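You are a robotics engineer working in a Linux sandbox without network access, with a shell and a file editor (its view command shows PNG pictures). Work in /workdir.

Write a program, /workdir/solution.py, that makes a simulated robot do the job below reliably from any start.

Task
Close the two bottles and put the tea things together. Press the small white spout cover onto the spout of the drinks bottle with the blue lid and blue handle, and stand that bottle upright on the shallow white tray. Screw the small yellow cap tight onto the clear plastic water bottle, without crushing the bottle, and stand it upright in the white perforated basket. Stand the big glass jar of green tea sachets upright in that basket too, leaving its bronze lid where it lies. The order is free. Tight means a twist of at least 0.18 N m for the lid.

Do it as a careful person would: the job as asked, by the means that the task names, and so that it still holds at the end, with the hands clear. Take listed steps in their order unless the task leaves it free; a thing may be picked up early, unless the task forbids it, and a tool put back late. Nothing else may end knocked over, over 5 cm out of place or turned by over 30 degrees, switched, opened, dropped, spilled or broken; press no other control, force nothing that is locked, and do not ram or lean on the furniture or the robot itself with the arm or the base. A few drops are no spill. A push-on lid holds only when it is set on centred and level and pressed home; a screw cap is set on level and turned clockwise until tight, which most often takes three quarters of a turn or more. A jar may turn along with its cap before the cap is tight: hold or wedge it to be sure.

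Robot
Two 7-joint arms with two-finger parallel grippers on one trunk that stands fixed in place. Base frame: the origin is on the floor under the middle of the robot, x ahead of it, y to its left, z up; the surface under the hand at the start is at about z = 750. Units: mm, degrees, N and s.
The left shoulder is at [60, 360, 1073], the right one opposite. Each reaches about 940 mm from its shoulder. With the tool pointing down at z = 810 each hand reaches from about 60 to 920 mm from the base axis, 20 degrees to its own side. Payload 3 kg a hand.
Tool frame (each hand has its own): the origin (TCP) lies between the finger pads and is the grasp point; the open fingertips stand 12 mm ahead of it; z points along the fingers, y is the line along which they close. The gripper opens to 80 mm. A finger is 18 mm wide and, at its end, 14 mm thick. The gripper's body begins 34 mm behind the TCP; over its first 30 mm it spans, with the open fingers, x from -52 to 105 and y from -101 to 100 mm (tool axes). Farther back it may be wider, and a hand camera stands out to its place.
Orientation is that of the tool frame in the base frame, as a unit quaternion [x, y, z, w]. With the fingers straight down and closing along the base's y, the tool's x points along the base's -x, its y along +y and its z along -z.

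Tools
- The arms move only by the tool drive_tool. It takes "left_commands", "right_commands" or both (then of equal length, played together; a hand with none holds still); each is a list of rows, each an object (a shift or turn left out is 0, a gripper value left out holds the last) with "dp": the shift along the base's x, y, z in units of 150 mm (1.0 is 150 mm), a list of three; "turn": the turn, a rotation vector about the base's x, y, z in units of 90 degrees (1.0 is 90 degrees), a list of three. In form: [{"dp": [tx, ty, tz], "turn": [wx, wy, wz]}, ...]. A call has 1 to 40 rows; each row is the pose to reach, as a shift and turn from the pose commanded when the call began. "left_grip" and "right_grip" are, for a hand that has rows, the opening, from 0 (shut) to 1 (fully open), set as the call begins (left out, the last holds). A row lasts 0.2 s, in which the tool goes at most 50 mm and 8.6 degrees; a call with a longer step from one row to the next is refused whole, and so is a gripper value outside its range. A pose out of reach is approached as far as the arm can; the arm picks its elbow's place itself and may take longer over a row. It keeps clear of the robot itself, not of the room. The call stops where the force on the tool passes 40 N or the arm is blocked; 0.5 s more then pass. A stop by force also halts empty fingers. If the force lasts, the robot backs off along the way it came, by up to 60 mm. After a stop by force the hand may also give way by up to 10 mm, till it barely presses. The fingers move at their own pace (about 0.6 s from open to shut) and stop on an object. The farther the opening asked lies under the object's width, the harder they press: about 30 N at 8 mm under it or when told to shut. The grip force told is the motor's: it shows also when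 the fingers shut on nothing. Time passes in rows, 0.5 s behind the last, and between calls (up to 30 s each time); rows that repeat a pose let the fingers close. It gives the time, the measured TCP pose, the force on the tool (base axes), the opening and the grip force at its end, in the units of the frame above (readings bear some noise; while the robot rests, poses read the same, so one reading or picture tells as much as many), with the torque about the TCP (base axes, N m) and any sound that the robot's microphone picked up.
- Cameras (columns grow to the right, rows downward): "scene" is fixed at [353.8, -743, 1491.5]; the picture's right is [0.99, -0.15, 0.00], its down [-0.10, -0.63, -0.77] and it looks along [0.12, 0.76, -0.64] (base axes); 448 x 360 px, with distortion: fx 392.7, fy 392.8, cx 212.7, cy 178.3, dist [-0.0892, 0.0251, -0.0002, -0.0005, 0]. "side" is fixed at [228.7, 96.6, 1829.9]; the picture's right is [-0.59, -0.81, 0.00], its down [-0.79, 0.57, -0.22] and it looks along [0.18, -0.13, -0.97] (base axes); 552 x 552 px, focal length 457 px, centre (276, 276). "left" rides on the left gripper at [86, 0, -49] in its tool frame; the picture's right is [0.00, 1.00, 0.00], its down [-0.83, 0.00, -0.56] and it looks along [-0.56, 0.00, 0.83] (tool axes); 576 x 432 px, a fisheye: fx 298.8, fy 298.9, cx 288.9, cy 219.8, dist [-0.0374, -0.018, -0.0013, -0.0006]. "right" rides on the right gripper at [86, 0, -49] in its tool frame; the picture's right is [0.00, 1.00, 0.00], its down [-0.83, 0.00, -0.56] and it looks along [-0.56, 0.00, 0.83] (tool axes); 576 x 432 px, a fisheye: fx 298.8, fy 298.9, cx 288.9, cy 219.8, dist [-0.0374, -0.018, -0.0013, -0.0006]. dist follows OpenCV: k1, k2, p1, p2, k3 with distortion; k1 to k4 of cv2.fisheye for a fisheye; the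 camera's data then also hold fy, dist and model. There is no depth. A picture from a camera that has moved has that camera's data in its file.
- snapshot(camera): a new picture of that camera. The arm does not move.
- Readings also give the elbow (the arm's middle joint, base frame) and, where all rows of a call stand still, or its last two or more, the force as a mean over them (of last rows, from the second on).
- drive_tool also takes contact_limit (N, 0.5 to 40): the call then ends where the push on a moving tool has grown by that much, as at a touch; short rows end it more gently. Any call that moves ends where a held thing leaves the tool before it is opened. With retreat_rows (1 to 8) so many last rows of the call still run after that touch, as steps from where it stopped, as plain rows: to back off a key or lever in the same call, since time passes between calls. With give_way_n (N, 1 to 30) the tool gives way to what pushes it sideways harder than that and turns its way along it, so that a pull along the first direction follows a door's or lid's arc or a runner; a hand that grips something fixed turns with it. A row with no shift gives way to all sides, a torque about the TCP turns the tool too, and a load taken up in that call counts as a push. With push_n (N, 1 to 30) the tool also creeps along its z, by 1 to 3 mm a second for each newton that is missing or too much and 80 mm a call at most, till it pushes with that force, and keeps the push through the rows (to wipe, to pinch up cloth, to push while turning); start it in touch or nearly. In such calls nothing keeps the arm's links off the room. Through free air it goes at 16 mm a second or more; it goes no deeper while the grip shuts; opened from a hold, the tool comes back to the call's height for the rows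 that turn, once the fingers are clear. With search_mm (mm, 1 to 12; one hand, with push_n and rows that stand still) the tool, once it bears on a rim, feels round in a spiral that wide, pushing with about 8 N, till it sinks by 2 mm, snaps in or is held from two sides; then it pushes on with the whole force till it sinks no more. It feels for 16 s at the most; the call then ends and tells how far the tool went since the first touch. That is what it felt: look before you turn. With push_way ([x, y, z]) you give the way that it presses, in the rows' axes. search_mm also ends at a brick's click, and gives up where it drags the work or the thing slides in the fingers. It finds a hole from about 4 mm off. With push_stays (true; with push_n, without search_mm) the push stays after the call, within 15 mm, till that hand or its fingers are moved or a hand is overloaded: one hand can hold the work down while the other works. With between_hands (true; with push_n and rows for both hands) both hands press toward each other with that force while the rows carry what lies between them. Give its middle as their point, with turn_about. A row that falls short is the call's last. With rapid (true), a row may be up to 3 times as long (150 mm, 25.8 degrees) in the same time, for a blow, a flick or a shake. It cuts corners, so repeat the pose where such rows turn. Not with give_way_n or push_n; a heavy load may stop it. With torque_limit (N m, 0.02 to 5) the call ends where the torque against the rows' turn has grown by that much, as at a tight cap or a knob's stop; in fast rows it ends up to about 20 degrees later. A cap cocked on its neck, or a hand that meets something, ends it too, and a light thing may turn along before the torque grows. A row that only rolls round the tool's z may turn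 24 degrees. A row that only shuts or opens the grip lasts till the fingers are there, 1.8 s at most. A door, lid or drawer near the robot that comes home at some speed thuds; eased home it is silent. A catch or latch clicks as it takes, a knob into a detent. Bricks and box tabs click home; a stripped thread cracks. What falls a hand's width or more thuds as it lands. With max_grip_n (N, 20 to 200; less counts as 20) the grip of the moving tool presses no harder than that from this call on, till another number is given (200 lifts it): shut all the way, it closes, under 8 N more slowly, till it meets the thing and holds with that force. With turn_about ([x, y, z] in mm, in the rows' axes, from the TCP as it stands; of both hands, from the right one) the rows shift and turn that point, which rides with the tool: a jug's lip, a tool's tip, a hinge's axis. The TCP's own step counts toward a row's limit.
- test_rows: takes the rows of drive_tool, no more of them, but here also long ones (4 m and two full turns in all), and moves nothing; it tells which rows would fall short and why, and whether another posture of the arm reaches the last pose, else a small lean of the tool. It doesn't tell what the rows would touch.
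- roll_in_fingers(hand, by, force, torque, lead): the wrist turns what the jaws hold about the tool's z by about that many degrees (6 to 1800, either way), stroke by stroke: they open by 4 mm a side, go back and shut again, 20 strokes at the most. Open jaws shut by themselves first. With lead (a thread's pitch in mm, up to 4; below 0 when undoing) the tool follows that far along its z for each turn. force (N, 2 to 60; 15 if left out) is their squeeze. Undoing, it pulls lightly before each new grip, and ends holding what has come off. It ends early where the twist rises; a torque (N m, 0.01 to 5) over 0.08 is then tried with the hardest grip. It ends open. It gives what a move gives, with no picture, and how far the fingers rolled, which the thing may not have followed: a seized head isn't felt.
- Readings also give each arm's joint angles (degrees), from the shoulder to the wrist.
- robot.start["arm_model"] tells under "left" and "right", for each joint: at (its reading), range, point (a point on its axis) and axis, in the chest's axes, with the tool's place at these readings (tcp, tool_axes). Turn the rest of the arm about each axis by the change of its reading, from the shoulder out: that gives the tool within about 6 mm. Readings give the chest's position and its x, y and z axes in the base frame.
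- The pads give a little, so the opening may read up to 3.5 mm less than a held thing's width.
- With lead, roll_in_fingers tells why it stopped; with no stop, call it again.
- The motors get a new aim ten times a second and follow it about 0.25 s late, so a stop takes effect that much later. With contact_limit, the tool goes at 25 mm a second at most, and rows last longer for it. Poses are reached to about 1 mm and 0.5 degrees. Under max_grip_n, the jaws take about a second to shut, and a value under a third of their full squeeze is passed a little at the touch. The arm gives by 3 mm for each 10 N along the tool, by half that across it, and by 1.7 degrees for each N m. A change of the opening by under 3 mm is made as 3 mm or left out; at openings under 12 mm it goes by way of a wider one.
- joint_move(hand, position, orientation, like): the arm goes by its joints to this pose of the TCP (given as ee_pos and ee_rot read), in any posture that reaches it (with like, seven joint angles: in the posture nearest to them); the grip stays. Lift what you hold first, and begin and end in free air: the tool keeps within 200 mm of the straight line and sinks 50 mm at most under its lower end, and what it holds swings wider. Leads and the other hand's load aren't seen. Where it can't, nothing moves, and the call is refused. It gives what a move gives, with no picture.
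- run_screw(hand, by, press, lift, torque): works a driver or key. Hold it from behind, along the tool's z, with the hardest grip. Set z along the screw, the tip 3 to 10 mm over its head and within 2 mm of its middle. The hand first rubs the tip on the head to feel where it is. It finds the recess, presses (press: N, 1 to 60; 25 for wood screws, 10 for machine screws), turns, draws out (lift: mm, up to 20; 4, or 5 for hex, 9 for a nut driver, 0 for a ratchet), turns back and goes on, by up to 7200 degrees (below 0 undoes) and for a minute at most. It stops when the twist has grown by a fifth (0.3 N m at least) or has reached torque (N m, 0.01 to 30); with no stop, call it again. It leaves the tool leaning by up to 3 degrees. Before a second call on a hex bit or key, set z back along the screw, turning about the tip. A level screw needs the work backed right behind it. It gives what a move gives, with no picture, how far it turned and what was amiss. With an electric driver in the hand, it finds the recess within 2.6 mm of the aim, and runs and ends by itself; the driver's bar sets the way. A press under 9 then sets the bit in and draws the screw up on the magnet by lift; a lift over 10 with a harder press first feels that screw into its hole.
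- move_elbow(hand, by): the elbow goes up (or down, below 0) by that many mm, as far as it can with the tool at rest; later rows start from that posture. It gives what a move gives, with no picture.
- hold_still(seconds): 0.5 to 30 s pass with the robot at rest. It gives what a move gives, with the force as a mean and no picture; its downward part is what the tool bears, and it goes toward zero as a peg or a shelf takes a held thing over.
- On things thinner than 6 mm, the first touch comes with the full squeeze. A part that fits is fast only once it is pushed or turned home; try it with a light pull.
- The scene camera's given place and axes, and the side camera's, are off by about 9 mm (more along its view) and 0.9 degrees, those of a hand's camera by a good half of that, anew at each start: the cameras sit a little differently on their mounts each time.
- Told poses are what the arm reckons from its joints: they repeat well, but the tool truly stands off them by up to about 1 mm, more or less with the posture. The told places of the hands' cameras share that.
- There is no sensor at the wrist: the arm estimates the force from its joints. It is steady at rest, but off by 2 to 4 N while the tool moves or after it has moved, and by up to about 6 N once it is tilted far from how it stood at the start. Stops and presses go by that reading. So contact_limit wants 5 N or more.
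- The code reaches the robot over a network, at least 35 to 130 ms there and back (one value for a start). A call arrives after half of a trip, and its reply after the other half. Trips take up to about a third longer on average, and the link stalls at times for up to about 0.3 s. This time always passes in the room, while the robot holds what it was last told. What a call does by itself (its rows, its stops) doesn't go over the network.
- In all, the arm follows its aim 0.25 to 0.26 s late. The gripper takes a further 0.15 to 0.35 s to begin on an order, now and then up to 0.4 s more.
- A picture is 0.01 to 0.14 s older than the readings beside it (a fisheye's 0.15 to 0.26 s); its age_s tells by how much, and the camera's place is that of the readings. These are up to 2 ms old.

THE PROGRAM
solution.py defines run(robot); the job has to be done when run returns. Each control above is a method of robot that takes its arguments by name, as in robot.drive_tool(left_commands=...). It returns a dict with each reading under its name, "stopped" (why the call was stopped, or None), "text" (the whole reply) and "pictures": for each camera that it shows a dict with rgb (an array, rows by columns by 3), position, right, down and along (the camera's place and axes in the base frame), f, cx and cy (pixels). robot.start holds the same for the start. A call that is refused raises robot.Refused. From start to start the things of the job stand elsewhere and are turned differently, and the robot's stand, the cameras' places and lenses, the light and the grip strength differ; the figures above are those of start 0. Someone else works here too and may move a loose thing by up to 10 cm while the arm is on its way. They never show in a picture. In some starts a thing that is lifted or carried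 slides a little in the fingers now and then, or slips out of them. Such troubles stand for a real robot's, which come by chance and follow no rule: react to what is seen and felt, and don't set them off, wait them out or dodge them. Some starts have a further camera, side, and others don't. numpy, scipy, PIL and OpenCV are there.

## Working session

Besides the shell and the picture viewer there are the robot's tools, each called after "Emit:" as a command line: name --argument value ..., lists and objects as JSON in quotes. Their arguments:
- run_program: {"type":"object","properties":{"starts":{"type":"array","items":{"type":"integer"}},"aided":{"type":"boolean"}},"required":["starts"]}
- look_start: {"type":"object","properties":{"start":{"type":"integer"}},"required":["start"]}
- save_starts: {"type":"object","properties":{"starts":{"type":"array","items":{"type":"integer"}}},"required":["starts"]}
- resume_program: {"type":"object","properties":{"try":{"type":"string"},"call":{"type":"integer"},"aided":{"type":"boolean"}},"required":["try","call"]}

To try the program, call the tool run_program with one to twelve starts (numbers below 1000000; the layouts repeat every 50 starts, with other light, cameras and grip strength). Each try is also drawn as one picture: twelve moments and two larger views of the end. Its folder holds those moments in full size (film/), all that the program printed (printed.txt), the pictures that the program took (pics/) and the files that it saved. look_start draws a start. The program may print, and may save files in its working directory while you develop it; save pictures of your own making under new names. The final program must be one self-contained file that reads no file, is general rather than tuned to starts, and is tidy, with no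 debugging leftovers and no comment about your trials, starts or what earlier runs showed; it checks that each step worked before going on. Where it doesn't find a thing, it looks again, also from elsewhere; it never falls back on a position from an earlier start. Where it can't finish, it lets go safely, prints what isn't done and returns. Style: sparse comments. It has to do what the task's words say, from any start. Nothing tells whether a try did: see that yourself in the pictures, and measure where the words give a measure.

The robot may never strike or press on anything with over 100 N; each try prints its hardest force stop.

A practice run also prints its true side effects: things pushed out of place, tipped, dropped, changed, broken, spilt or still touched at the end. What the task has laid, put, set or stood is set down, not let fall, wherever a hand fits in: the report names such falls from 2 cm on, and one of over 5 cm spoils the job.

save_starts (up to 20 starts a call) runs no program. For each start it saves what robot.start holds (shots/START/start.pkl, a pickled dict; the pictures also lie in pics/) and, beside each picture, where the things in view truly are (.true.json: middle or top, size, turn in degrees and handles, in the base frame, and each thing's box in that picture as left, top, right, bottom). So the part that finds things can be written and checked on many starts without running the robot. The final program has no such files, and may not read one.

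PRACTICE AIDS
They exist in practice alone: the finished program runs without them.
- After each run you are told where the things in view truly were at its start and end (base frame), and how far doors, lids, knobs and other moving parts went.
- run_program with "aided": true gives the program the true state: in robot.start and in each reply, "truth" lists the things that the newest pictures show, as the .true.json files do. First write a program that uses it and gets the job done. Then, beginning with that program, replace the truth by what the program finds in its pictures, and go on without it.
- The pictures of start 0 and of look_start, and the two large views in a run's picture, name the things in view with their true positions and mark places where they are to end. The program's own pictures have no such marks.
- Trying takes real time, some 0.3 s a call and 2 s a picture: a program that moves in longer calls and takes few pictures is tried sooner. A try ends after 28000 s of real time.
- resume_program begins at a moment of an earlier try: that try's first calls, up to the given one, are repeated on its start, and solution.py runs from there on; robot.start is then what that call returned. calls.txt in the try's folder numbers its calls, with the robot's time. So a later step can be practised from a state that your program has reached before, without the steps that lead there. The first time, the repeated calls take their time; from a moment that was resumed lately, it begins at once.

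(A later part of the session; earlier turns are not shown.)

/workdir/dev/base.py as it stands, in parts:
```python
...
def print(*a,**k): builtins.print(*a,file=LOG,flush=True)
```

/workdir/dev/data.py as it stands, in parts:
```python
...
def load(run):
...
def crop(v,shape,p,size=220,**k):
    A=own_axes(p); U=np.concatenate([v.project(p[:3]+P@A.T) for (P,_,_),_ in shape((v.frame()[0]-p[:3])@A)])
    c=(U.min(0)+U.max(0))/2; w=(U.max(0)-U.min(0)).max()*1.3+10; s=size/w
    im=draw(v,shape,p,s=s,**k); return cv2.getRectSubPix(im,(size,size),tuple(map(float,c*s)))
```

View /workdir/view/j36.png

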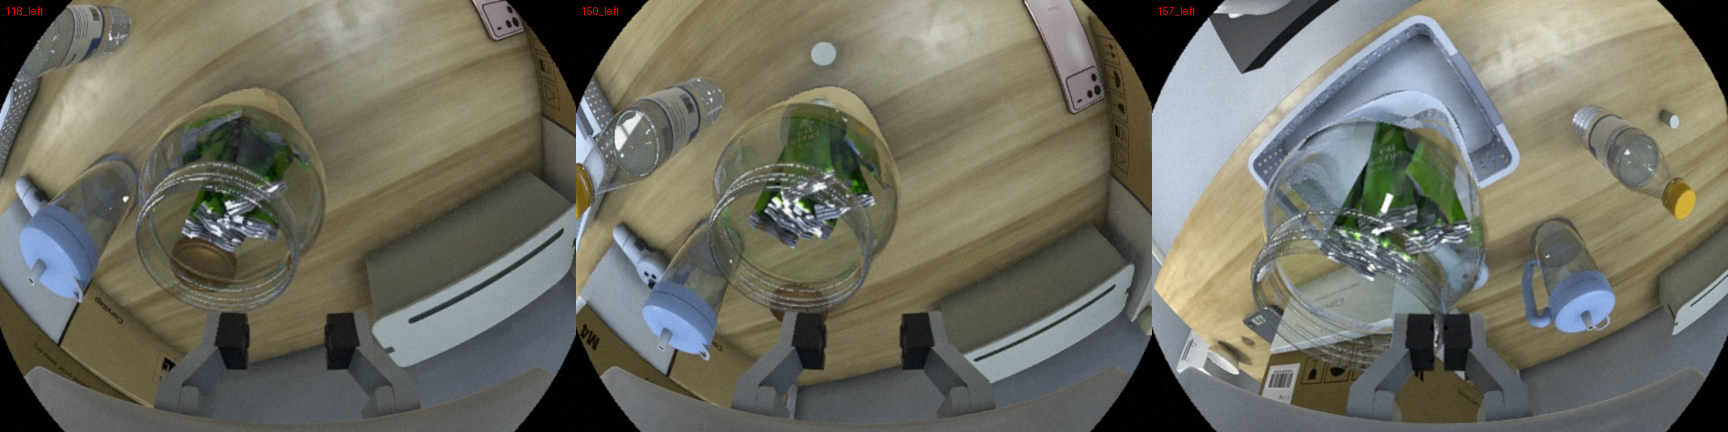

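View /workdir/view/ends036.png

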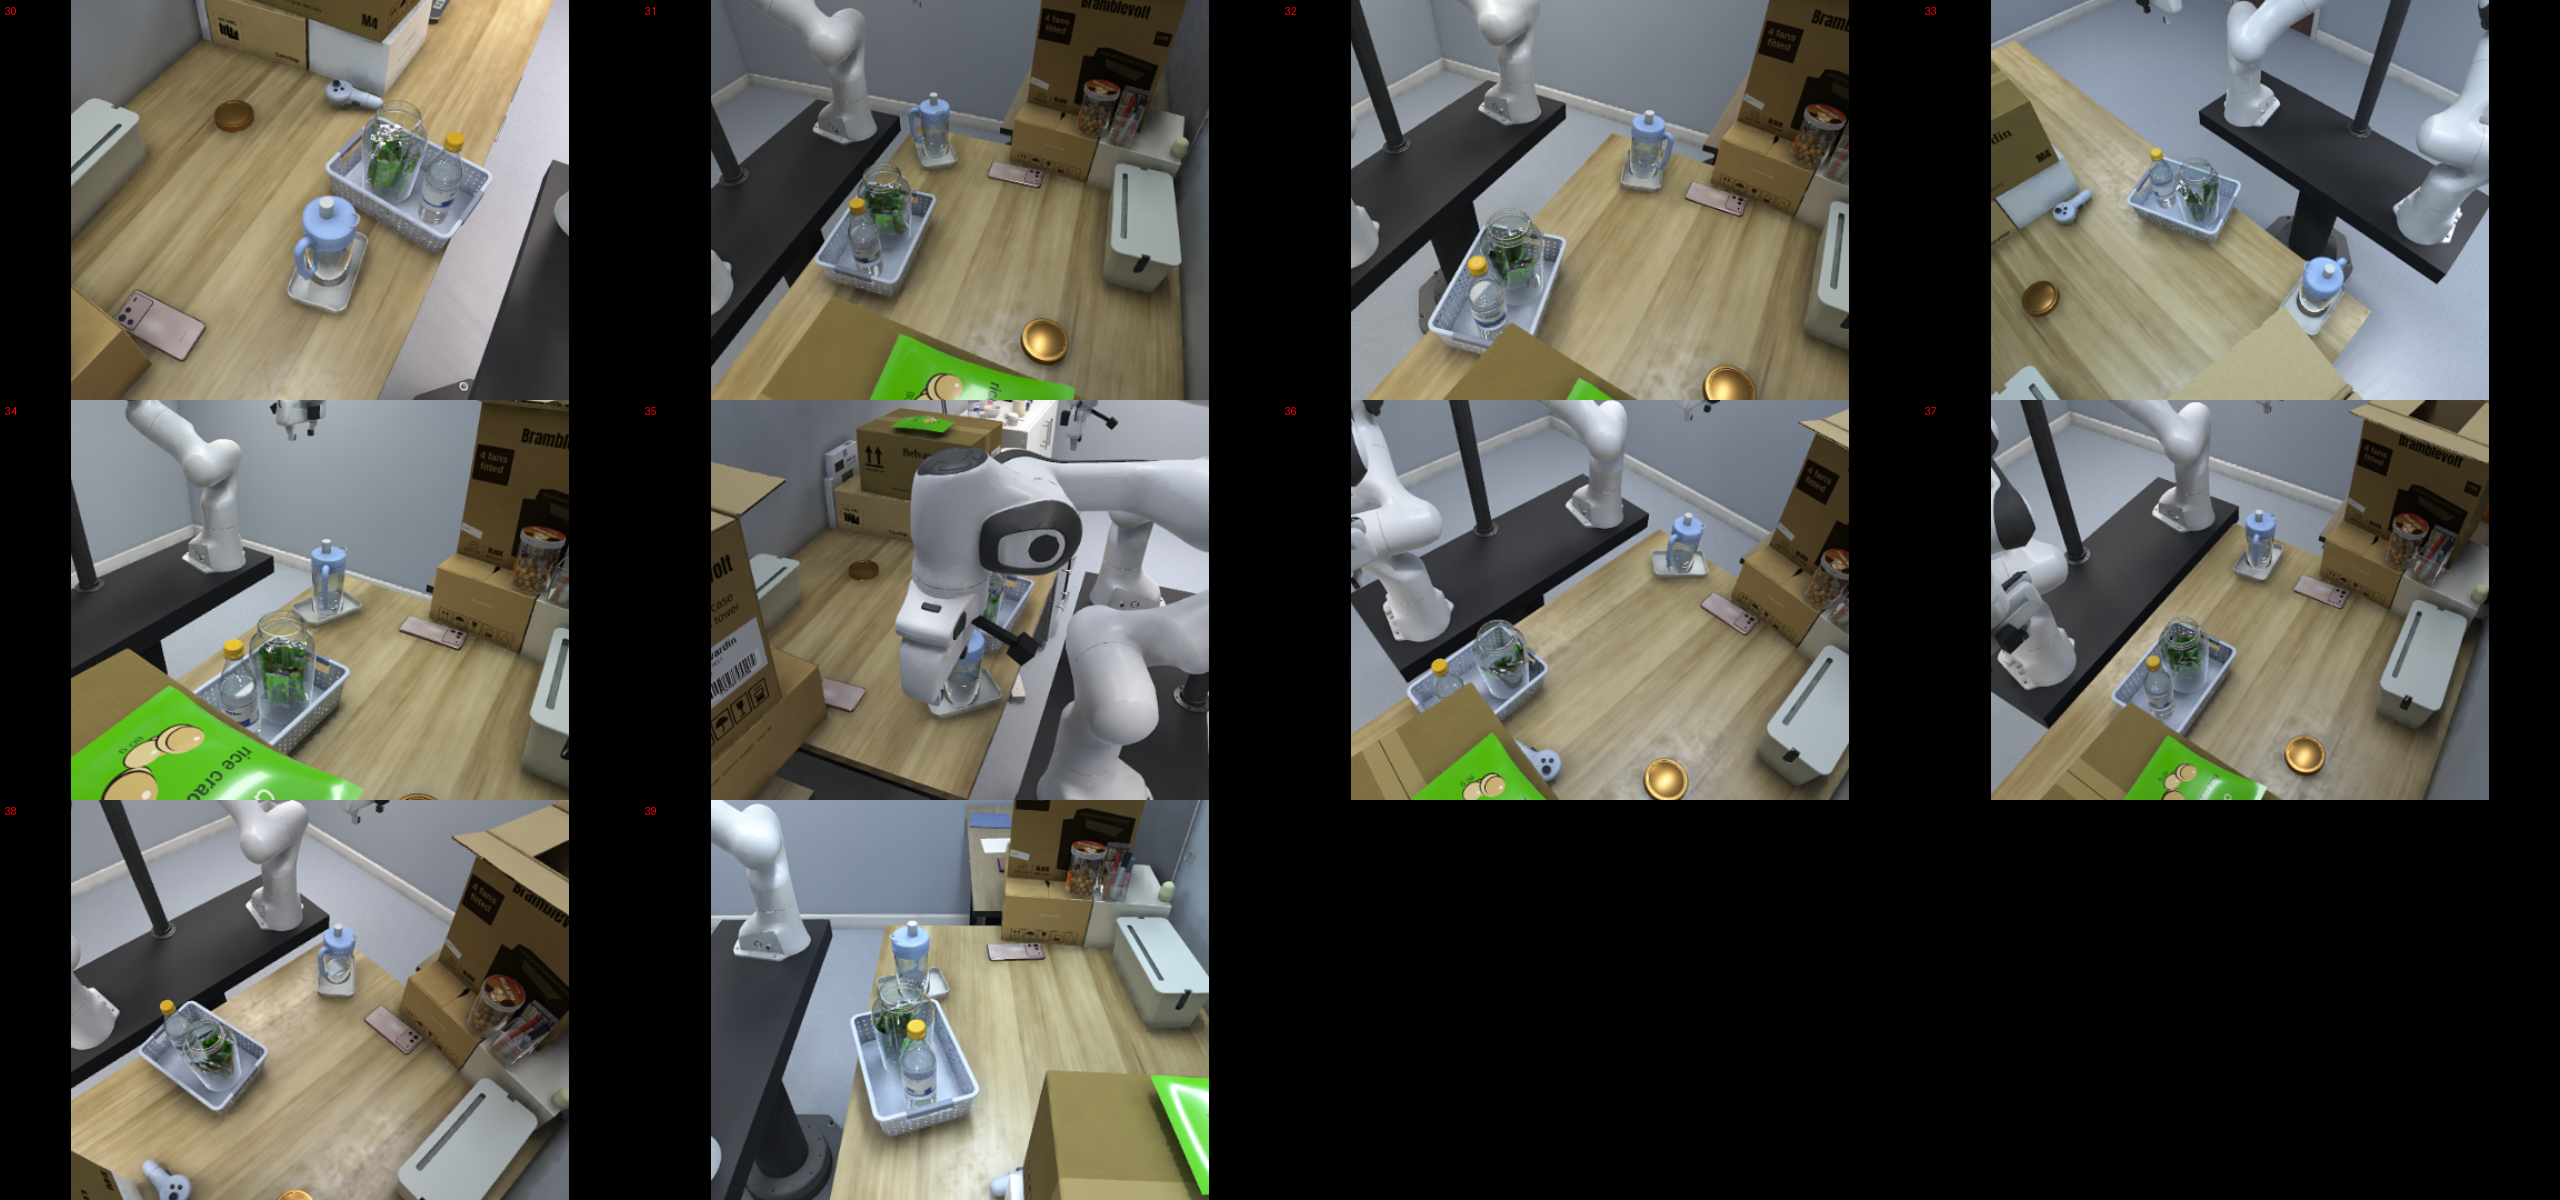

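```bash
cd /workdir; ls runs | sed 's/_start.*//' | sort | uniq -c | tail -18 | tr '\n' ' '; echo; grep -H "SETBACK.*jar" runs/*/log.txt | cut -c1-190; echo; grep -H "set down jar" runs/0[23]*/log.txt | awk -F'[][]' '{print $1,$4}' | awk '{ if ($4+0>8 || $4+0<-5) print }' | head -30
```

```text
      1 019       8 020      10 021       6 022       1 023       1 024       3 025       3 026       3 027       3 028      12 029      12 030       4 031      12 032      12 033       8 034      12 035      10 036 
runs/020_start13/log.txt:[98|251] SETBACK the jar isn't where it was thing = self.eyes.look(hand, name)
runs/020_start14/log.txt:[100|256] SETBACK the jar isn't where it was thing = self.eyes.look(hand, name)
runs/020_start14/log.txt:[127|317] SETBACK the jar isn't where it was thing = self.eyes.look(hand, name)
runs/020_start15/log.txt:[102|263] SETBACK the jar isn't where it was thing = self.eyes.look(hand, name)
runs/020_start15/log.txt:[129|326] SETBACK the jar isn't where it was thing = self.eyes.look(hand, name)
runs/028_start64/log.txt:[159|372] SETBACK the jar slipped out of the fingers ~~~~~~~~~~~~~^^^^^^^^^^^^^^^^^^^^^^^^^^^^^^^^^^^^^^^^^^^^^^^^^^^^^^^^^^^^^^^^^^^^^
runs/029_start106/log.txt:[101|246] SETBACK the jar didn't arrive: stopped in row 20 (right hand): the held thing left the tool; the commanded pose is now the measured one ~~~~~~~~~~^^^^^^^^
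runs/030_start116/log.txt:[99|259] SETBACK the jar didn't arrive: stopped in row 32 (right hand): the held thing left the tool; the commanded pose is now the measured one ~~~~~~~~~~^^^^^^^^^
runs/030_start116/log.txt:[147|388] SETBACK the jar isn't where it was thing = self.eyes.look(hand, name)
runs/030_start116/log.txt:[480|1221] SETBACK the jar isn't where it was thing = self.eyes.look(hand, name)
runs/030_start116/log.txt:[534|1359] SETBACK the jar isn't where it was thing = self.eyes.look(hand, name)
runs/030_start116/log.txt:[713|1832] SETBACK the jar has moved or turned over grasp = self.take(hand, name, way)
runs/030_start116/log.txt:[769|1969] SETBACK the jar isn't where it was thing = self.eyes.look(hand, name)
runs/030_start116/log.txt:[955|2422] SETBACK the jar isn't where it was thing = self.eyes.look(hand, name)
runs/030_start116/log.txt:[1011|2557] SETBACK the jar isn't where it was thing = self.eyes.look(hand, name)
runs/030_start116/log.txt:[1202|3007] SETBACK the jar isn't where it was thing = self.eyes.look(hand, name)
runs/033_start156/log.txt:[156|381] SETBACK something is in the way under the jar ~~~~~~~~~~~~~^^^^^^^^^^^^^^^^^^^^^^^^^^^^^^^^^^^^^^^^^^^^^^
runs/034_start167/log.txt:[129|302] SETBACK the jar didn't arrive: stopped in row 8 (left hand): the held thing left the tool; the commanded pose is now the measured one ~~~~~~~~~~^^^^^^^^^^
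runs/034_start168/log.txt:[390|940] SETBACK the jar wasn't gripped grasp = self.take(hand, name, way)
runs/034_start169/log.txt:[111|300] SETBACK the jar has moved or turned over grasp = self.take(hand, name, way)
runs/034_start172/log.txt:[152|383] SETBACK the jar didn't arrive: stopped in row 7 (right hand): the held thing left the tool; the commanded pose is now the measured one ~~~~~~~~~~^^^^^^^^^
runs/035_start178/log.txt:[102|272] SETBACK the jar didn't arrive: stopped in row 10 (right hand): the held thing left the tool; the commanded pose is now the measured one ~~~~~~~~~~^^^^^^^^
runs/035_start179/log.txt:[102|270] SETBACK the jar didn't arrive: stopped in row 14 (left hand): the held thing left the tool; the commanded pose is now the measured one ~~~~~~~~~~^^^^^^^^^

runs/020_start15/log.txt: -0.2 -0.7  9.8 -0.  -0. 
runs/020_start15/log.txt: -0.2 -0.2  9.8  0.  -0.2
runs/028_start64/log.txt:  0.1 -0.2 22.8  0.  -0. 
runs/028_start64/log.txt:  0.1 -0.4 22.6 -0.1  0.3
runs/029_start64/log.txt:  0.1 -0.5  8.3  0.  -0.3
runs/029_start64/log.txt:  0.5 -0.5  8.3  0.  -0.3
runs/033_start156/log.txt: -0.3  0.5 33.   0.2 -0.2
runs/033_start156/log.txt: -0.   0.4 32.7  0.2  0.5
runs/033_start156/log.txt:  0.2 -0.4 34.7  0.   0. 
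runs/033_start156/log.txt:  0.2 -0.9 34.6 -0.1 -0.2
```

```bash
cd /workdir; python3 - <<'EOF'
import json,glob
f=sorted(glob.glob('shots/*/pics/*.true.json')+glob.glob('start0/pics/*.true.json'))
seen={}
for p in f[:40]:
    d=json.load(open(p))
    L=d if isinstance(d,list) else d.get('things',d)
    s=[x for x in L if 'sachet' in x['name'] or 'jar' in x['name']]
    if len(s)>len(seen.get('s',[])): seen={'s':s,'p':p}
print(seen['p'])
for x in seen['s']: print({k:v for k,v in x.items() if k!='box'})
EOF
```

```text
shots/1/pics/000_left.true.json
{'name': 'big glass jar', 'centre': [755.0, -38.0, 850.0], 'size': [125.0, 125.0, 200.0], 'yaw': -90.0, 'tilt': 0, 'foot_top_z': [750.0, 950.0]}
{'name': 'tea sachet', 'centre': [723.0, -43.0, 822.0], 'size': [44.0, 128.0, 11.0], 'yaw': -79.0, 'tilt': 97, 'foot_top_z': [754.0, 890.0]}
{'name': 'tea sachet', 'centre': [712.0, -27.0, 819.0], 'size': [44.0, 128.0, 11.0], 'yaw': 79.0, 'tilt': 85, 'foot_top_z': [755.0, 883.0]}
{'name': 'tea sachet', 'centre': [751.0, -44.0, 821.0], 'size': [44.0, 128.0, 11.0], 'yaw': 79.0, 'tilt': 102, 'foot_top_z': [754.0, 889.0]}
{'name': 'tea sachet', 'centre': [766.0, -67.0, 818.0], 'size': [44.0, 128.0, 11.0], 'yaw': 31.0, 'tilt': 106, 'foot_top_z': [753.0, 883.0]}
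```

Emit:
run_program --starts '[40,41,42,43,44,45,46,47,48,49]' --aided false

```text
start 40: the program ran to its end; ended at 539 s after 232 calls; force stops 0; side effects: none; picture: runs/037_start40/film.png
truly, at the start (base frame, mm): blue bottle lid middle [715.0, -233.0, 920.0], turned 15.0 degrees; water bottle middle [831.0, 171.0, 856.0], turned 7.0 degrees; blue drinks bottle middle [734.0, -229.0, 831.0], turned 15.0 degrees; shallow white tray middle [459.0, 343.0, 761.0], turned -36.0 degrees; white basket top [429.0, -172.0, 753.0], turned 157.0 degrees; big glass jar middle [755.0, -38.0, 850.0], turned -90.0 degrees; white plastic basket middle [429.0, -172.0, 790.0], turned 157.0 degrees; tea sachet middle [723.0, -43.0, 822.0], turned -79.0 degrees; controller menu button middle [680.0, -359.0, 796.0], slid to -0.0 (shut 0.0, open 1.0); tea sachet middle [712.0, -27.0, 819.0], turned 79.0 degrees; white spout cover middle [590.0, 40.0, 765.0], turned -90.0 degrees; controller grip button middle [629.0, -368.0, 770.0], slid to -0.0 (shut 0.0, open 3.0); lid middle [630.0, 150.0, 756.0], turned -90.0 degrees; controller thumb stick middle [688.0, -380.0, 802.0], turned to 0.0 degrees (shut 0.0, open 22.0); tea sachet middle [751.0, -44.0, 821.0], turned 79.0 degrees; tea sachet middle [766.0, -67.0, 818.0], turned 31.0 degrees
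truly, at the end (base frame, mm): blue bottle lid middle [458.0, 342.0, 924.0], turned 15.0 degrees; water bottle middle [367.0, -147.0, 859.0], turned 7.0 degrees; blue drinks bottle middle [478.0, 346.0, 835.0], turned 15.0 degrees; shallow white tray middle [459.0, 343.0, 761.0], turned -36.0 degrees; white basket top [429.0, -172.0, 753.0], turned 157.0 degrees; big glass jar middle [470.0, -190.0, 853.0], turned -85.0 degrees; white spout cover middle [462.0, 335.0, 939.0], turned -91.0 degrees; lid middle [367.0, -147.0, 963.0], turned 14.0 degrees
truly, parts that move: controller menu button slides from 0 (shut) to 1 (open) mm: -0 at the start, -0 to -0 on the way, -0 at the end; controller grip button slides from 0 (shut) to 3 (open) mm: -0 at the start, -0 to -0 on the way, -0 at the end; controller thumb stick turns from 0 (shut) to 22 (open) degrees: 0 at the start, 0 to 0 on the way, 0 at the end; tall carton inner long flap turns from 0 (shut) to 175 (open) degrees: 168.3 at the start, 168.3 to 168.3 on the way, 168.3 at the end; controller power button slides from 0 (shut) to 1 (open) mm: -0 at the start, -0 to -0 on the way, -0 at the end; phone side key slides from 0 (shut) to 1 (open) mm: -0 at the start, -0 to -0 on the way, -0 at the end; tall carton near short flap turns from 0 (shut) to 175 (open) degrees: -0 at the start, -0 to -0 on the way, -0 at the end

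start 41: the program ran to its end; ended at 552 s after 243 calls; force stops 0; side effects: none; picture: runs/037_start41/film.png
truly, at the start (base frame, mm): blue bottle lid middle [752.0, -115.0, 920.0], turned -84.0 degrees; water bottle middle [752.0, 193.0, 856.0], turned -113.0 degrees; blue drinks bottle middle [753.0, -135.0, 831.0], turned -84.0 degrees; shallow white tray middle [501.0, 379.0, 761.0], turned -111.0 degrees; white basket top [468.0, -133.0, 753.0], turned -3.0 degrees; big glass jar middle [805.0, 11.0, 850.0], turned -90.0 degrees; tall carton inner long flap middle [876.0, 441.0, 1288.0], turned to 168.3 degrees (shut 0.0, open 175.0); white plastic basket middle [468.0, -133.0, 790.0], turned -3.0 degrees; controller thumb stick middle [738.0, -330.0, 802.0], turned to 0.0 degrees (shut 0.0, open 22.0); controller grip button middle [679.0, -318.0, 770.0], slid to -0.0 (shut 0.0, open 3.0); biscuit tub lid middle [917.0, 439.0, 1025.0], turned -90.0 degrees; game controller middle [689.0, -324.0, 773.0], turned -88.0 degrees; tea sachet middle [773.0, 7.0, 822.0], turned -79.0 degrees; tea sachet middle [762.0, 23.0, 819.0], turned 79.0 degrees; green bag of rice crackers middle [845.0, -470.0, 1145.0], turned -88.0 degrees; tea sachet middle [816.0, -17.0, 818.0], turned 31.0 degrees
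truly, at the end (base frame, mm): blue bottle lid middle [504.0, 382.0, 924.0], turned -84.0 degrees; water bottle middle [397.0, -130.0, 859.0], turned -114.0 degrees; blue drinks bottle middle [505.0, 362.0, 835.0], turned -84.0 degrees; shallow white tray middle [501.0, 379.0, 761.0], turned -111.0 degrees; white basket top [468.0, -133.0, 753.0], turned -3.0 degrees; big glass jar middle [515.0, -135.0, 853.0], turned -91.0 degrees; white spout cover middle [497.0, 379.0, 939.0], turned -90.0 degrees
truly, parts that move: tall carton inner long flap turns from 0 (shut) to 175 (open) degrees: 168.3 at the start, 168.3 to 168.3 on the way, 168.3 at the end; controller thumb stick turns from 0 (shut) to 22 (open) degrees: 0 at the start, 0 to 0 on the way, 0 at the end; controller grip button slides from 0 (shut) to 3 (open) mm: -0 at the start, -0 to -0 on the way, -0 at the end; controller menu button slides from 0 (shut) to 1 (open) mm: -0 at the start, -0 to -0 on the way, -0 at the end; controller power button slides from 0 (shut) to 1 (open) mm: -0 at the start, -0 to -0 on the way, -0 at the end

start 42: the program ran to its end; ended at 685 s after 294 calls; force stops 0; side effects: none; picture: runs/037_start42/film.png
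truly, at the start (base frame, mm): blue bottle lid middle [709.0, -237.0, 920.0], turned 0.0 degrees; water bottle middle [593.0, 212.0, 856.0], turned 176.0 degrees; blue drinks bottle middle [729.0, -238.0, 831.0], turned 0.0 degrees; shallow white tray middle [377.0, 128.0, 761.0], turned 168.0 degrees; white basket top [476.0, -170.0, 753.0], turned -24.0 degrees; big glass jar middle [755.0, -39.0, 850.0], turned -90.0 degrees; green bag of rice crackers middle [795.0, -520.0, 1145.0], turned -88.0 degrees; controller thumb stick middle [688.0, -380.0, 802.0], turned to 0.0 degrees (shut 0.0, open 22.0); controller grip button middle [629.0, -368.0, 770.0], slid to -0.0 (shut 0.0, open 3.0); game controller middle [639.0, -374.0, 773.0], turned -88.0 degrees; big parcel middle [799.0, -595.0, 1015.0], turned -93.0 degrees; tall carton inner long flap middle [826.0, 391.0, 1288.0], turned to 168.3 degrees (shut 0.0, open 175.0); white plastic basket middle [476.0, -170.0, 790.0], turned -24.0 degrees; biscuit tub lid middle [867.0, 389.0, 1025.0], turned -90.0 degrees; lid middle [630.0, 150.0, 756.0], turned -90.0 degrees; big white box middle [691.0, -585.0, 827.0], turned -92.0 degrees
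truly, at the end (base frame, mm): blue bottle lid middle [379.0, 129.0, 924.0], turned 0.0 degrees; water bottle middle [410.0, -142.0, 859.0], turned 170.0 degrees; blue drinks bottle middle [398.0, 128.0, 835.0], turned 0.0 degrees; shallow white tray middle [377.0, 128.0, 761.0], turned 168.0 degrees; white basket top [476.0, -170.0, 753.0], turned -24.0 degrees; big glass jar middle [515.0, -187.0, 853.0], turned -93.0 degrees
truly, parts that move: controller thumb stick turns from 0 (shut) to 22 (open) degrees: 0 at the start, 0 to 0 on the way, 0 at the end; controller grip button slides from 0 (shut) to 3 (open) mm: -0 at the start, -0 to -0 on the way, -0 at the end; tall carton inner long flap turns from 0 (shut) to 175 (open) degrees: 168.3 at the start, 168.3 to 168.3 on the way, 168.3 at the end; controller menu button slides from 0 (shut) to 1 (open) mm: -0 at the start, -0 to -0 on the way, -0 at the end; controller power button slides from 0 (shut) to 1 (open) mm: -0 at the start, -0 to -0 on the way, -0 at the end
setback (screw the cap tight onto the water bottle): the water didn't arrive: stopped in row 6 (left hand): the held thing left the tool; the commanded pose is now the measured one
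setback (stand the jar in the basket): the jar didn't arrive: stopped in row 7 (right hand): the held thing left the tool; the commanded pose is now the measured one

start 43: the program ran to its end; ended at 591 s after 253 calls; force stops 0; side effects: none; picture: runs/037_start43/film.png
truly, at the start (base frame, mm): blue bottle lid middle [822.0, -179.0, 920.0], turned 141.0 degrees; water bottle middle [906.0, 154.0, 856.0], turned -68.0 degrees; blue drinks bottle middle [807.0, -166.0, 831.0], turned 141.0 degrees; shallow white tray middle [574.0, 370.0, 761.0], turned 99.0 degrees; white basket top [610.0, -150.0, 753.0], turned -90.0 degrees; big glass jar middle [855.0, 11.0, 850.0], turned -90.0 degrees; white plastic basket middle [610.0, -150.0, 790.0], turned -90.0 degrees; green bag of rice crackers middle [895.0, -470.0, 1145.0], turned -88.0 degrees; controller power button middle [768.0, -321.0, 796.0], slid to -0.0 (shut 0.0, open 1.0); controller menu button middle [779.0, -309.0, 796.0], slid to -0.0 (shut 0.0, open 1.0); controller thumb stick middle [788.0, -330.0, 802.0], turned to 0.0 degrees (shut 0.0, open 22.0); game controller middle [739.0, -324.0, 773.0], turned -88.0 degrees; white spout cover middle [690.0, 90.0, 765.0], turned -90.0 degrees
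truly, at the end (base frame, mm): blue bottle lid middle [574.0, 370.0, 924.0], turned 141.0 degrees; water bottle middle [608.0, -220.0, 859.0], turned -86.0 degrees; blue drinks bottle middle [559.0, 383.0, 835.0], turned 141.0 degrees; shallow white tray middle [574.0, 370.0, 761.0], turned 99.0 degrees; white basket top [610.0, -150.0, 753.0], turned -90.0 degrees; big glass jar middle [616.0, -107.0, 853.0], turned -95.0 degrees; white spout cover middle [577.0, 377.0, 939.0], turned -44.0 degrees
truly, parts that move: controller power button slides from 0 (shut) to 1 (open) mm: -0 at the start, -0 to -0 on the way, -0 at the end; controller menu button slides from 0 (shut) to 1 (open) mm: -0 at the start, -0 to -0 on the way, -0 at the end; controller thumb stick turns from 0 (shut) to 22 (open) degrees: 0 at the start, 0 to 0 on the way, 0 at the end; tall carton inner long flap turns from 0 (shut) to 175 (open) degrees: 168.3 at the start, 168.3 to 168.3 on the way, 168.3 at the end; controller grip button slides from 0 (shut) to 3 (open) mm: -0 at the start, -0 to -0 on the way, -0 at the end

start 44: the program ran to its end; ended at 543 s after 233 calls; force stops 0; side effects: none; picture: runs/037_start44/film.png
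truly, at the start (base frame, mm): blue bottle lid middle [706.0, -267.0, 920.0], turned 149.0 degrees; water bottle middle [921.0, 78.0, 856.0], turned -17.0 degrees; blue drinks bottle middle [690.0, -256.0, 831.0], turned 149.0 degrees; shallow white tray middle [542.0, 106.0, 761.0], turned -161.0 degrees; white basket top [479.0, -211.0, 753.0], turned -80.0 degrees; big glass jar middle [805.0, -89.0, 850.0], turned -90.0 degrees; white plastic basket middle [479.0, -211.0, 790.0], turned -80.0 degrees; tea sachet middle [773.0, -93.0, 822.0], turned -79.0 degrees; controller thumb stick middle [738.0, -430.0, 802.0], turned to 0.0 degrees (shut 0.0, open 22.0); controller grip button middle [679.0, -418.0, 770.0], slid to -0.0 (shut 0.0, open 3.0); white spout cover middle [640.0, -10.0, 765.0], turned -90.0 degrees; tea sachet middle [762.0, -77.0, 819.0], turned 79.0 degrees; game controller middle [689.0, -424.0, 773.0], turned -88.0 degrees; lid middle [680.0, 100.0, 756.0], turned -90.0 degrees; green bag of rice crackers middle [845.0, -570.0, 1145.0], turned -88.0 degrees; tea sachet middle [801.0, -94.0, 821.0], turned 79.0 degrees
truly, at the end (base frame, mm): blue bottle lid middle [542.0, 105.0, 924.0], turned 150.0 degrees; water bottle middle [492.0, -278.0, 859.0], turned -16.0 degrees; blue drinks bottle middle [525.0, 116.0, 835.0], turned 150.0 degrees; shallow white tray middle [542.0, 106.0, 761.0], turned -161.0 degrees; white basket top [479.0, -211.0, 753.0], turned -80.0 degrees; big glass jar middle [472.0, -168.0, 853.0], turned -92.0 degrees; lid middle [492.0, -278.0, 963.0], turned 46.0 degrees
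truly, parts that move: controller thumb stick turns from 0 (shut) to 22 (open) degrees: 0 at the start, 0 to 0 on the way, 0 at the end; controller grip button slides from 0 (shut) to 3 (open) mm: -0 at the start, -0 to -0 on the way, -0 at the end; tall carton inner long flap turns from 0 (shut) to 175 (open) degrees: 168.3 at the start, 168.3 to 168.3 on the way, 168.3 at the end; tall carton near short flap turns from 0 (shut) to 175 (open) degrees: -0 at the start, -0 to -0 on the way, -0 at the end; controller menu button slides from 0 (shut) to 1 (open) mm: -0 at the start, -0 to -0 on the way, -0 at the end; controller power button slides from 0 (shut) to 1 (open) mm: -0 at the start, -0 to -0 on the way, -0 at the end

start 45: the program ran to its end; ended at 863 s after 362 calls; force stops 0; side effects: none; picture: runs/037_start45/film.png
truly, at the start (base frame, mm): blue bottle lid middle [775.0, -151.0, 920.0], turned -82.0 degrees; water bottle middle [915.0, 276.0, 856.0], turned -32.0 degrees; blue drinks bottle middle [777.0, -171.0, 831.0], turned -82.0 degrees; shallow white tray middle [450.0, 236.0, 761.0], turned -103.0 degrees; white basket top [438.0, -245.0, 753.0], turned 95.0 degrees; big glass jar middle [805.0, 11.0, 850.0], turned -90.0 degrees; green bag of rice crackers middle [845.0, -470.0, 1145.0], turned -88.0 degrees; controller thumb stick middle [738.0, -330.0, 802.0], turned to 0.0 degrees (shut 0.0, open 22.0); controller grip button middle [679.0, -318.0, 770.0], slid to -0.0 (shut 0.0, open 3.0); game controller middle [689.0, -324.0, 773.0], turned -88.0 degrees; tea sachet middle [773.0, 7.0, 822.0], turned -79.0 degrees; tea sachet middle [816.0, -17.0, 818.0], turned 31.0 degrees; tea sachet middle [801.0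, 6.0, 821.0], turned 79.0 degrees; tea sachet middle [762.0, 23.0, 819.0], turned 79.0 degrees; tea sachet middle [828.0, 3.0, 819.0], turned 25.0 degrees; tea sachet middle [825.0, 15.0, 817.0], turned 34.0 degrees
truly, at the end (base frame, mm): blue bottle lid middle [449.0, 236.0, 924.0], turned -82.0 degrees; water bottle middle [445.0, -315.0, 859.0], turned -46.0 degrees; blue drinks bottle middle [451.0, 216.0, 835.0], turned -82.0 degrees; shallow white tray middle [450.0, 236.0, 761.0], turned -103.0 degrees; white basket top [438.0, -245.0, 753.0], turned 95.0 degrees; big glass jar middle [439.0, -202.0, 853.0], turned -92.0 degrees; lid middle [445.0, -315.0, 963.0], turned 162.0 degrees; white spout cover middle [442.0, 233.0, 939.0], turned -59.0 degrees
truly, parts that move: controller thumb stick turns from 0 (shut) to 22 (open) degrees: 0 at the start, 0 to 0 on the way, 0 at the end; controller grip button slides from 0 (shut) to 3 (open) mm: -0 at the start, -0 to -0 on the way, -0 at the end; tall carton inner long flap turns from 0 (shut) to 175 (open) degrees: 168.3 at the start, 168.3 to 168.3 on the way, 168.3 at the end; controller menu button slides from 0 (shut) to 1 (open) mm: -0 at the start, -0 to -0 on the way, -0 at the end; controller power button slides from 0 (shut) to 1 (open) mm: -0 at the start, -0 to -0 on the way, -0 at the end; phone side key slides from 0 (shut) to 1 (open) mm: -0 at the start, -0 to -0 on the way, -0 at the end
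setback (screw the cap tight onto the water bottle): the left arm was stopped on its way: stopped in row 14 (left hand): the held thing left the tool; the commanded pose is now the measured one
setback (screw the cap tight onto the water bottle): the cap has moved or turned over

start 46: the program ran to its end; ended at 622 s after 261 calls; force stops 0; side effects: none; picture: runs/037_start46/film.png
truly, at the start (base frame, mm): blue bottle lid middle [628.0, -120.0, 920.0], turned 110.0 degrees; water bottle middle [884.0, 100.0, 856.0], turned -107.0 degrees; blue drinks bottle middle [622.0, -101.0, 831.0], turned 110.0 degrees; shallow white tray middle [502.0, 300.0, 761.0], turned -8.0 degrees; white basket top [461.0, -355.0, 753.0], turned -104.0 degrees; big glass jar middle [805.0, -38.0, 850.0], turned -90.0 degrees; green bag of rice crackers middle [846.0, -520.0, 1145.0], turned -88.0 degrees; white plastic basket middle [461.0, -355.0, 790.0], turned -104.0 degrees; controller thumb stick middle [738.0, -380.0, 802.0], turned to 0.0 degrees (shut 0.0, open 22.0); controller grip button middle [679.0, -368.0, 770.0], slid to -0.0 (shut 0.0, open 3.0); game controller middle [689.0, -374.0, 773.0], turned -88.0 degrees; big parcel middle [849.0, -595.0, 1015.0], turned -93.0 degrees; lid middle [680.0, 150.0, 756.0], turned -90.0 degrees; big white box middle [741.0, -585.0, 827.0], turned -92.0 degrees; white spout cover middle [640.0, 40.0, 765.0], turned -90.0 degrees
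truly, at the end (base frame, mm): blue bottle lid middle [503.0, 299.0, 924.0], turned 110.0 degrees; water bottle middle [444.0, -421.0, 859.0], turned -107.0 degrees; blue drinks bottle middle [497.0, 318.0, 835.0], turned 110.0 degrees; shallow white tray middle [502.0, 300.0, 761.0], turned -8.0 degrees; white basket top [461.0, -355.0, 753.0], turned -104.0 degrees; big glass jar middle [471.0, -313.0, 853.0], turned -33.0 degrees; lid middle [444.0, -421.0, 963.0], turned -175.0 degrees; white spout cover middle [509.0, 303.0, 939.0], turned -91.0 degrees; tea sachet middle [438.0, -344.0, 822.0], turned 137.0 degrees; tea sachet middle [443.0, -331.0, 822.0], turned -28.0 degrees; tea sachet middle [440.0, -298.0, 821.0], turned -101.0 degrees; tea sachet middle [468.0, -310.0, 822.0], turned 131.0 degrees
truly, parts that move: controller thumb stick turns from 0 (shut) to 22 (open) degrees: 0 at the start, 0 to 0 on the way, 0 at the end; controller grip button slides from 0 (shut) to 3 (open) mm: -0 at the start, -0 to -0 on the way, -0 at the end; tall carton inner long flap turns from 0 (shut) to 175 (open) degrees: 168.3 at the start, 168.3 to 168.3 on the way, 168.3 at the end; controller menu button slides from 0 (shut) to 1 (open) mm: -0 at the start, -0 to -0 on the way, -0 at the end; controller power button slides from 0 (shut) to 1 (open) mm: -0 at the start, -0 to -0 on the way, -0 at the end
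setback (stand the drinks bottle on the tray): the blue didn't arrive: stopped in row 6 (left hand): the held thing left the tool; the commanded pose is now the measured one

start 47: the program ran to its end; ended at 569 s after 248 calls; force stops 0; side effects: none; picture: runs/037_start47/film.png
truly, at the start (base frame, mm): blue bottle lid middle [639.0, -205.0, 920.0], turned -92.0 degrees; water bottle middle [820.0, 193.0, 856.0], turned 171.0 degrees; blue drinks bottle middle [637.0, -225.0, 831.0], turned -92.0 degrees; shallow white tray middle [497.0, 344.0, 761.0], turned 64.0 degrees; white basket top [471.0, -177.0, 753.0], turned -91.0 degrees; big glass jar middle [805.0, -38.0, 850.0], turned -90.0 degrees; white plastic basket middle [471.0, -177.0, 790.0], turned -91.0 degrees; tea sachet middle [773.0, -43.0, 822.0], turned -79.0 degrees; tea sachet middle [762.0, -27.0, 819.0], turned 79.0 degrees; controller grip button middle [679.0, -368.0, 770.0], slid to -0.0 (shut 0.0, open 3.0); controller thumb stick middle [738.0, -380.0, 802.0], turned to 0.0 degrees (shut 0.0, open 22.0); green bag of rice crackers middle [846.0, -520.0, 1145.0], turned -88.0 degrees; game controller middle [689.0, -374.0, 773.0], turned -88.0 degrees; tea sachet middle [801.0, -44.0, 821.0], turned 79.0 degrees
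truly, at the end (base frame, mm): blue bottle lid middle [496.0, 343.0, 924.0], turned -92.0 degrees; water bottle middle [471.0, -246.0, 859.0], turned 169.0 degrees; blue drinks bottle middle [494.0, 323.0, 835.0], turned -92.0 degrees; shallow white tray middle [497.0, 344.0, 761.0], turned 64.0 degrees; white basket top [471.0, -177.0, 753.0], turned -91.0 degrees; big glass jar middle [472.0, -133.0, 853.0], turned -90.0 degrees; white spout cover middle [488.0, 341.0, 939.0], turned -120.0 degrees; lid middle [471.0, -246.0, 963.0], turned -91.0 degrees
truly, parts that move: controller grip button slides from 0 (shut) to 3 (open) mm: -0 at the start, -0 to -0 on the way, -0 at the end; controller thumb stick turns from 0 (shut) to 22 (open) degrees: 0 at the start, 0 to 0 on the way, 0 at the end; tall carton inner long flap turns from 0 (shut) to 175 (open) degrees: 168.3 at the start, 168.3 to 168.3 on the way, 168.3 at the end; controller menu button slides from 0 (shut) to 1 (open) mm: -0 at the start, -0 to -0 on the way, -0 at the end; controller power button slides from 0 (shut) to 1 (open) mm: -0 at the start, -0 to -0 on the way, -0 at the end; tall carton near short flap turns from 0 (shut) to 175 (open) degrees: -0 at the start, -0 to -0 on the way, -0 at the end

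start 48: the program ran to its end; ended at 588 s after 239 calls; force stops 0; side effects: none; picture: runs/037_start48/film.png
truly, at the start (base frame, mm): blue bottle lid middle [744.0, -200.0, 920.0], turned -66.0 degrees; water bottle middle [813.0, 158.0, 856.0], turned -19.0 degrees; blue drinks bottle middle [751.0, -218.0, 831.0], turned -66.0 degrees; shallow white tray middle [468.0, 154.0, 761.0], turned -109.0 degrees; white basket top [444.0, -249.0, 753.0], turned 92.0 degrees; big glass jar middle [805.0, -39.0, 850.0], turned -90.0 degrees; tall carton inner long flap middle [876.0, 391.0, 1288.0], turned to 168.3 degrees (shut 0.0, open 175.0); biscuit tub lid middle [917.0, 389.0, 1025.0], turned -90.0 degrees; biscuit tub middle [917.0, 389.0, 966.0], turned -90.0 degrees; tall carton near short flap middle [784.0, 568.0, 1276.0], turned to -0.0 degrees (shut 0.0, open 175.0); pink pen cap middle [1015.0, 328.0, 1012.0], turned -90.0 degrees; lid middle [680.0, 150.0, 756.0], turned -90.0 degrees; white plastic basket middle [444.0, -249.0, 790.0], turned 92.0 degrees; red pen cap middle [998.0, 385.0, 999.0], turned -86.0 degrees; green bag of rice crackers middle [845.0, -520.0, 1145.0], turned -88.0 degrees; tea sachet middle [798.0, -6.0, 818.0], turned -154.0 degrees
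truly, at the end (base frame, mm): blue bottle lid middle [472.0, 157.0, 924.0], turned -66.0 degrees; water bottle middle [444.0, -317.0, 859.0], turned 26.0 degrees; blue drinks bottle middle [479.0, 138.0, 835.0], turned -66.0 degrees; shallow white tray middle [468.0, 154.0, 761.0], turned -109.0 degrees; white basket top [444.0, -249.0, 753.0], turned 92.0 degrees; big glass jar middle [442.0, -204.0, 853.0], turned -150.0 degrees; lid middle [444.0, -317.0, 963.0], turned -135.0 degrees
truly, parts that move: tall carton inner long flap turns from 0 (shut) to 175 (open) degrees: 168.3 at the start, 168.3 to 168.3 on the way, 168.3 at the end; tall carton near short flap turns from 0 (shut) to 175 (open) degrees: -0 at the start, -0 to -0 on the way, -0 at the end; controller thumb stick turns from 0 (shut) to 22 (open) degrees: 0 at the start, 0 to 0 on the way, 0 at the end; controller grip button slides from 0 (shut) to 3 (open) mm: -0 at the start, -0 to -0 on the way, -0 at the end; controller menu button slides from 0 (shut) to 1 (open) mm: -0 at the start, -0 to -0 on the way, -0 at the end; controller power button slides from 0 (shut) to 1 (open) mm: -0 at the start, -0 to -0 on the way, -0 at the end; phone side key slides from 0 (shut) to 1 (open) mm: -0 at the start, -0 to -0 on the way, -0 at the end

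start 49: the program ran to its end; ended at 528 s after 232 calls; force stops 0; side effects: none; picture: runs/037_start49/film.png
truly, at the start (base frame, mm): blue bottle lid middle [714.0, -223.0, 920.0], turned 26.0 degrees; water bottle middle [775.0, 155.0, 856.0], turned -142.0 degrees; blue drinks bottle middle [733.0, -215.0, 831.0], turned 26.0 degrees; shallow white tray middle [401.0, 330.0, 761.0], turned 68.0 degrees; white basket top [440.0, -177.0, 753.0], turned 164.0 degrees; big glass jar middle [755.0, -39.0, 850.0], turned -90.0 degrees; green bag of rice crackers middle [795.0, -520.0, 1145.0], turned -88.0 degrees; tall carton inner long flap middle [826.0, 391.0, 1288.0], turned to 168.3 degrees (shut 0.0, open 175.0); biscuit tub lid middle [867.0, 389.0, 1025.0], turned -90.0 degrees; tall carton near short flap middle [734.0, 568.0, 1276.0], turned to -0.0 degrees (shut 0.0, open 175.0); biscuit tub middle [867.0, 389.0, 966.0], turned -90.0 degrees; big parcel middle [799.0, -595.0, 1015.0], turned -93.0 degrees; tall open carton middle [848.0, 552.0, 1091.0], turned -98.0 degrees; controller thumb stick middle [688.0, -380.0, 802.0], turned to 0.0 degrees (shut 0.0, open 22.0); controller menu button middle [679.0, -359.0, 796.0], slid to -0.0 (shut 0.0, open 1.0); controller power button middle [668.0, -371.0, 796.0], slid to -0.0 (shut 0.0, open 1.0)
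truly, at the end (base frame, mm): blue bottle lid middle [399.0, 331.0, 924.0], turned 26.0 degrees; water bottle middle [373.0, -158.0, 859.0], turned -146.0 degrees; blue drinks bottle middle [417.0, 338.0, 835.0], turned 26.0 degrees; shallow white tray middle [401.0, 330.0, 761.0], turned 68.0 degrees; white basket top [440.0, -177.0, 753.0], turned 164.0 degrees; big glass jar middle [483.0, -189.0, 853.0], turned -92.0 degrees; white spout cover middle [404.0, 325.0, 939.0], turned -90.0 degrees; lid middle [373.0, -158.0, 963.0], turned -179.0 degrees
truly, parts that move: tall carton inner long flap turns from 0 (shut) to 175 (open) degrees: 168.3 at the start, 168.3 to 168.3 on the way, 168.3 at the end; tall carton near short flap turns from 0 (shut) to 175 (open) degrees: -0 at the start, -0 to -0 on the way, -0 at the end; controller thumb stick turns from 0 (shut) to 22 (open) degrees: 0 at the start, 0 to 0 on the way, 0 at the end; controller menu button slides from 0 (shut) to 1 (open) mm: -0 at the start, -0 to -0 on the way, -0 at the end; controller power button slides from 0 (shut) to 1 (open) mm: -0 at the start, -0 to -0 on the way, -0 at the end; controller grip button slides from 0 (shut) to 3 (open) mm: -0 at the start, -0 to -0 on the way, -0 at the end; phone side key slides from 0 (shut) to 1 (open) mm: -0 at the start, -0 to -0 on the way, -0 at the end
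```

```bash
cd /workdir; python3 - <<'EOF'
from PIL import Image, ImageDraw
import glob
tiles=[]
for s in range(40,50):
    f=sorted(glob.glob(f'runs/037_start{s}/film/*.png'))[-1]
    im=Image.open(f).convert('RGB').crop((70,0,570,400)); ImageDraw.Draw(im).text((5,5),str(s),fill='red'); tiles.append(im)
w,h=tiles[0].size
o=Image.new('RGB',(w*4,h*3))
for k,t in enumerate(tiles): o.paste(t,((k%4)*w,(k//4)*h))
o.save('view/ends037.png')
EOF
cat runs/03[67]_start*/printed.txt | grep -c "not done"; md5sum solution.py runs/037_start45/solution.py
```

```text
0
680f7cb55e65d838ed206da9141ac226  solution.py
680f7cb55e65d838ed206da9141ac226  runs/037_start45/solution.py
```

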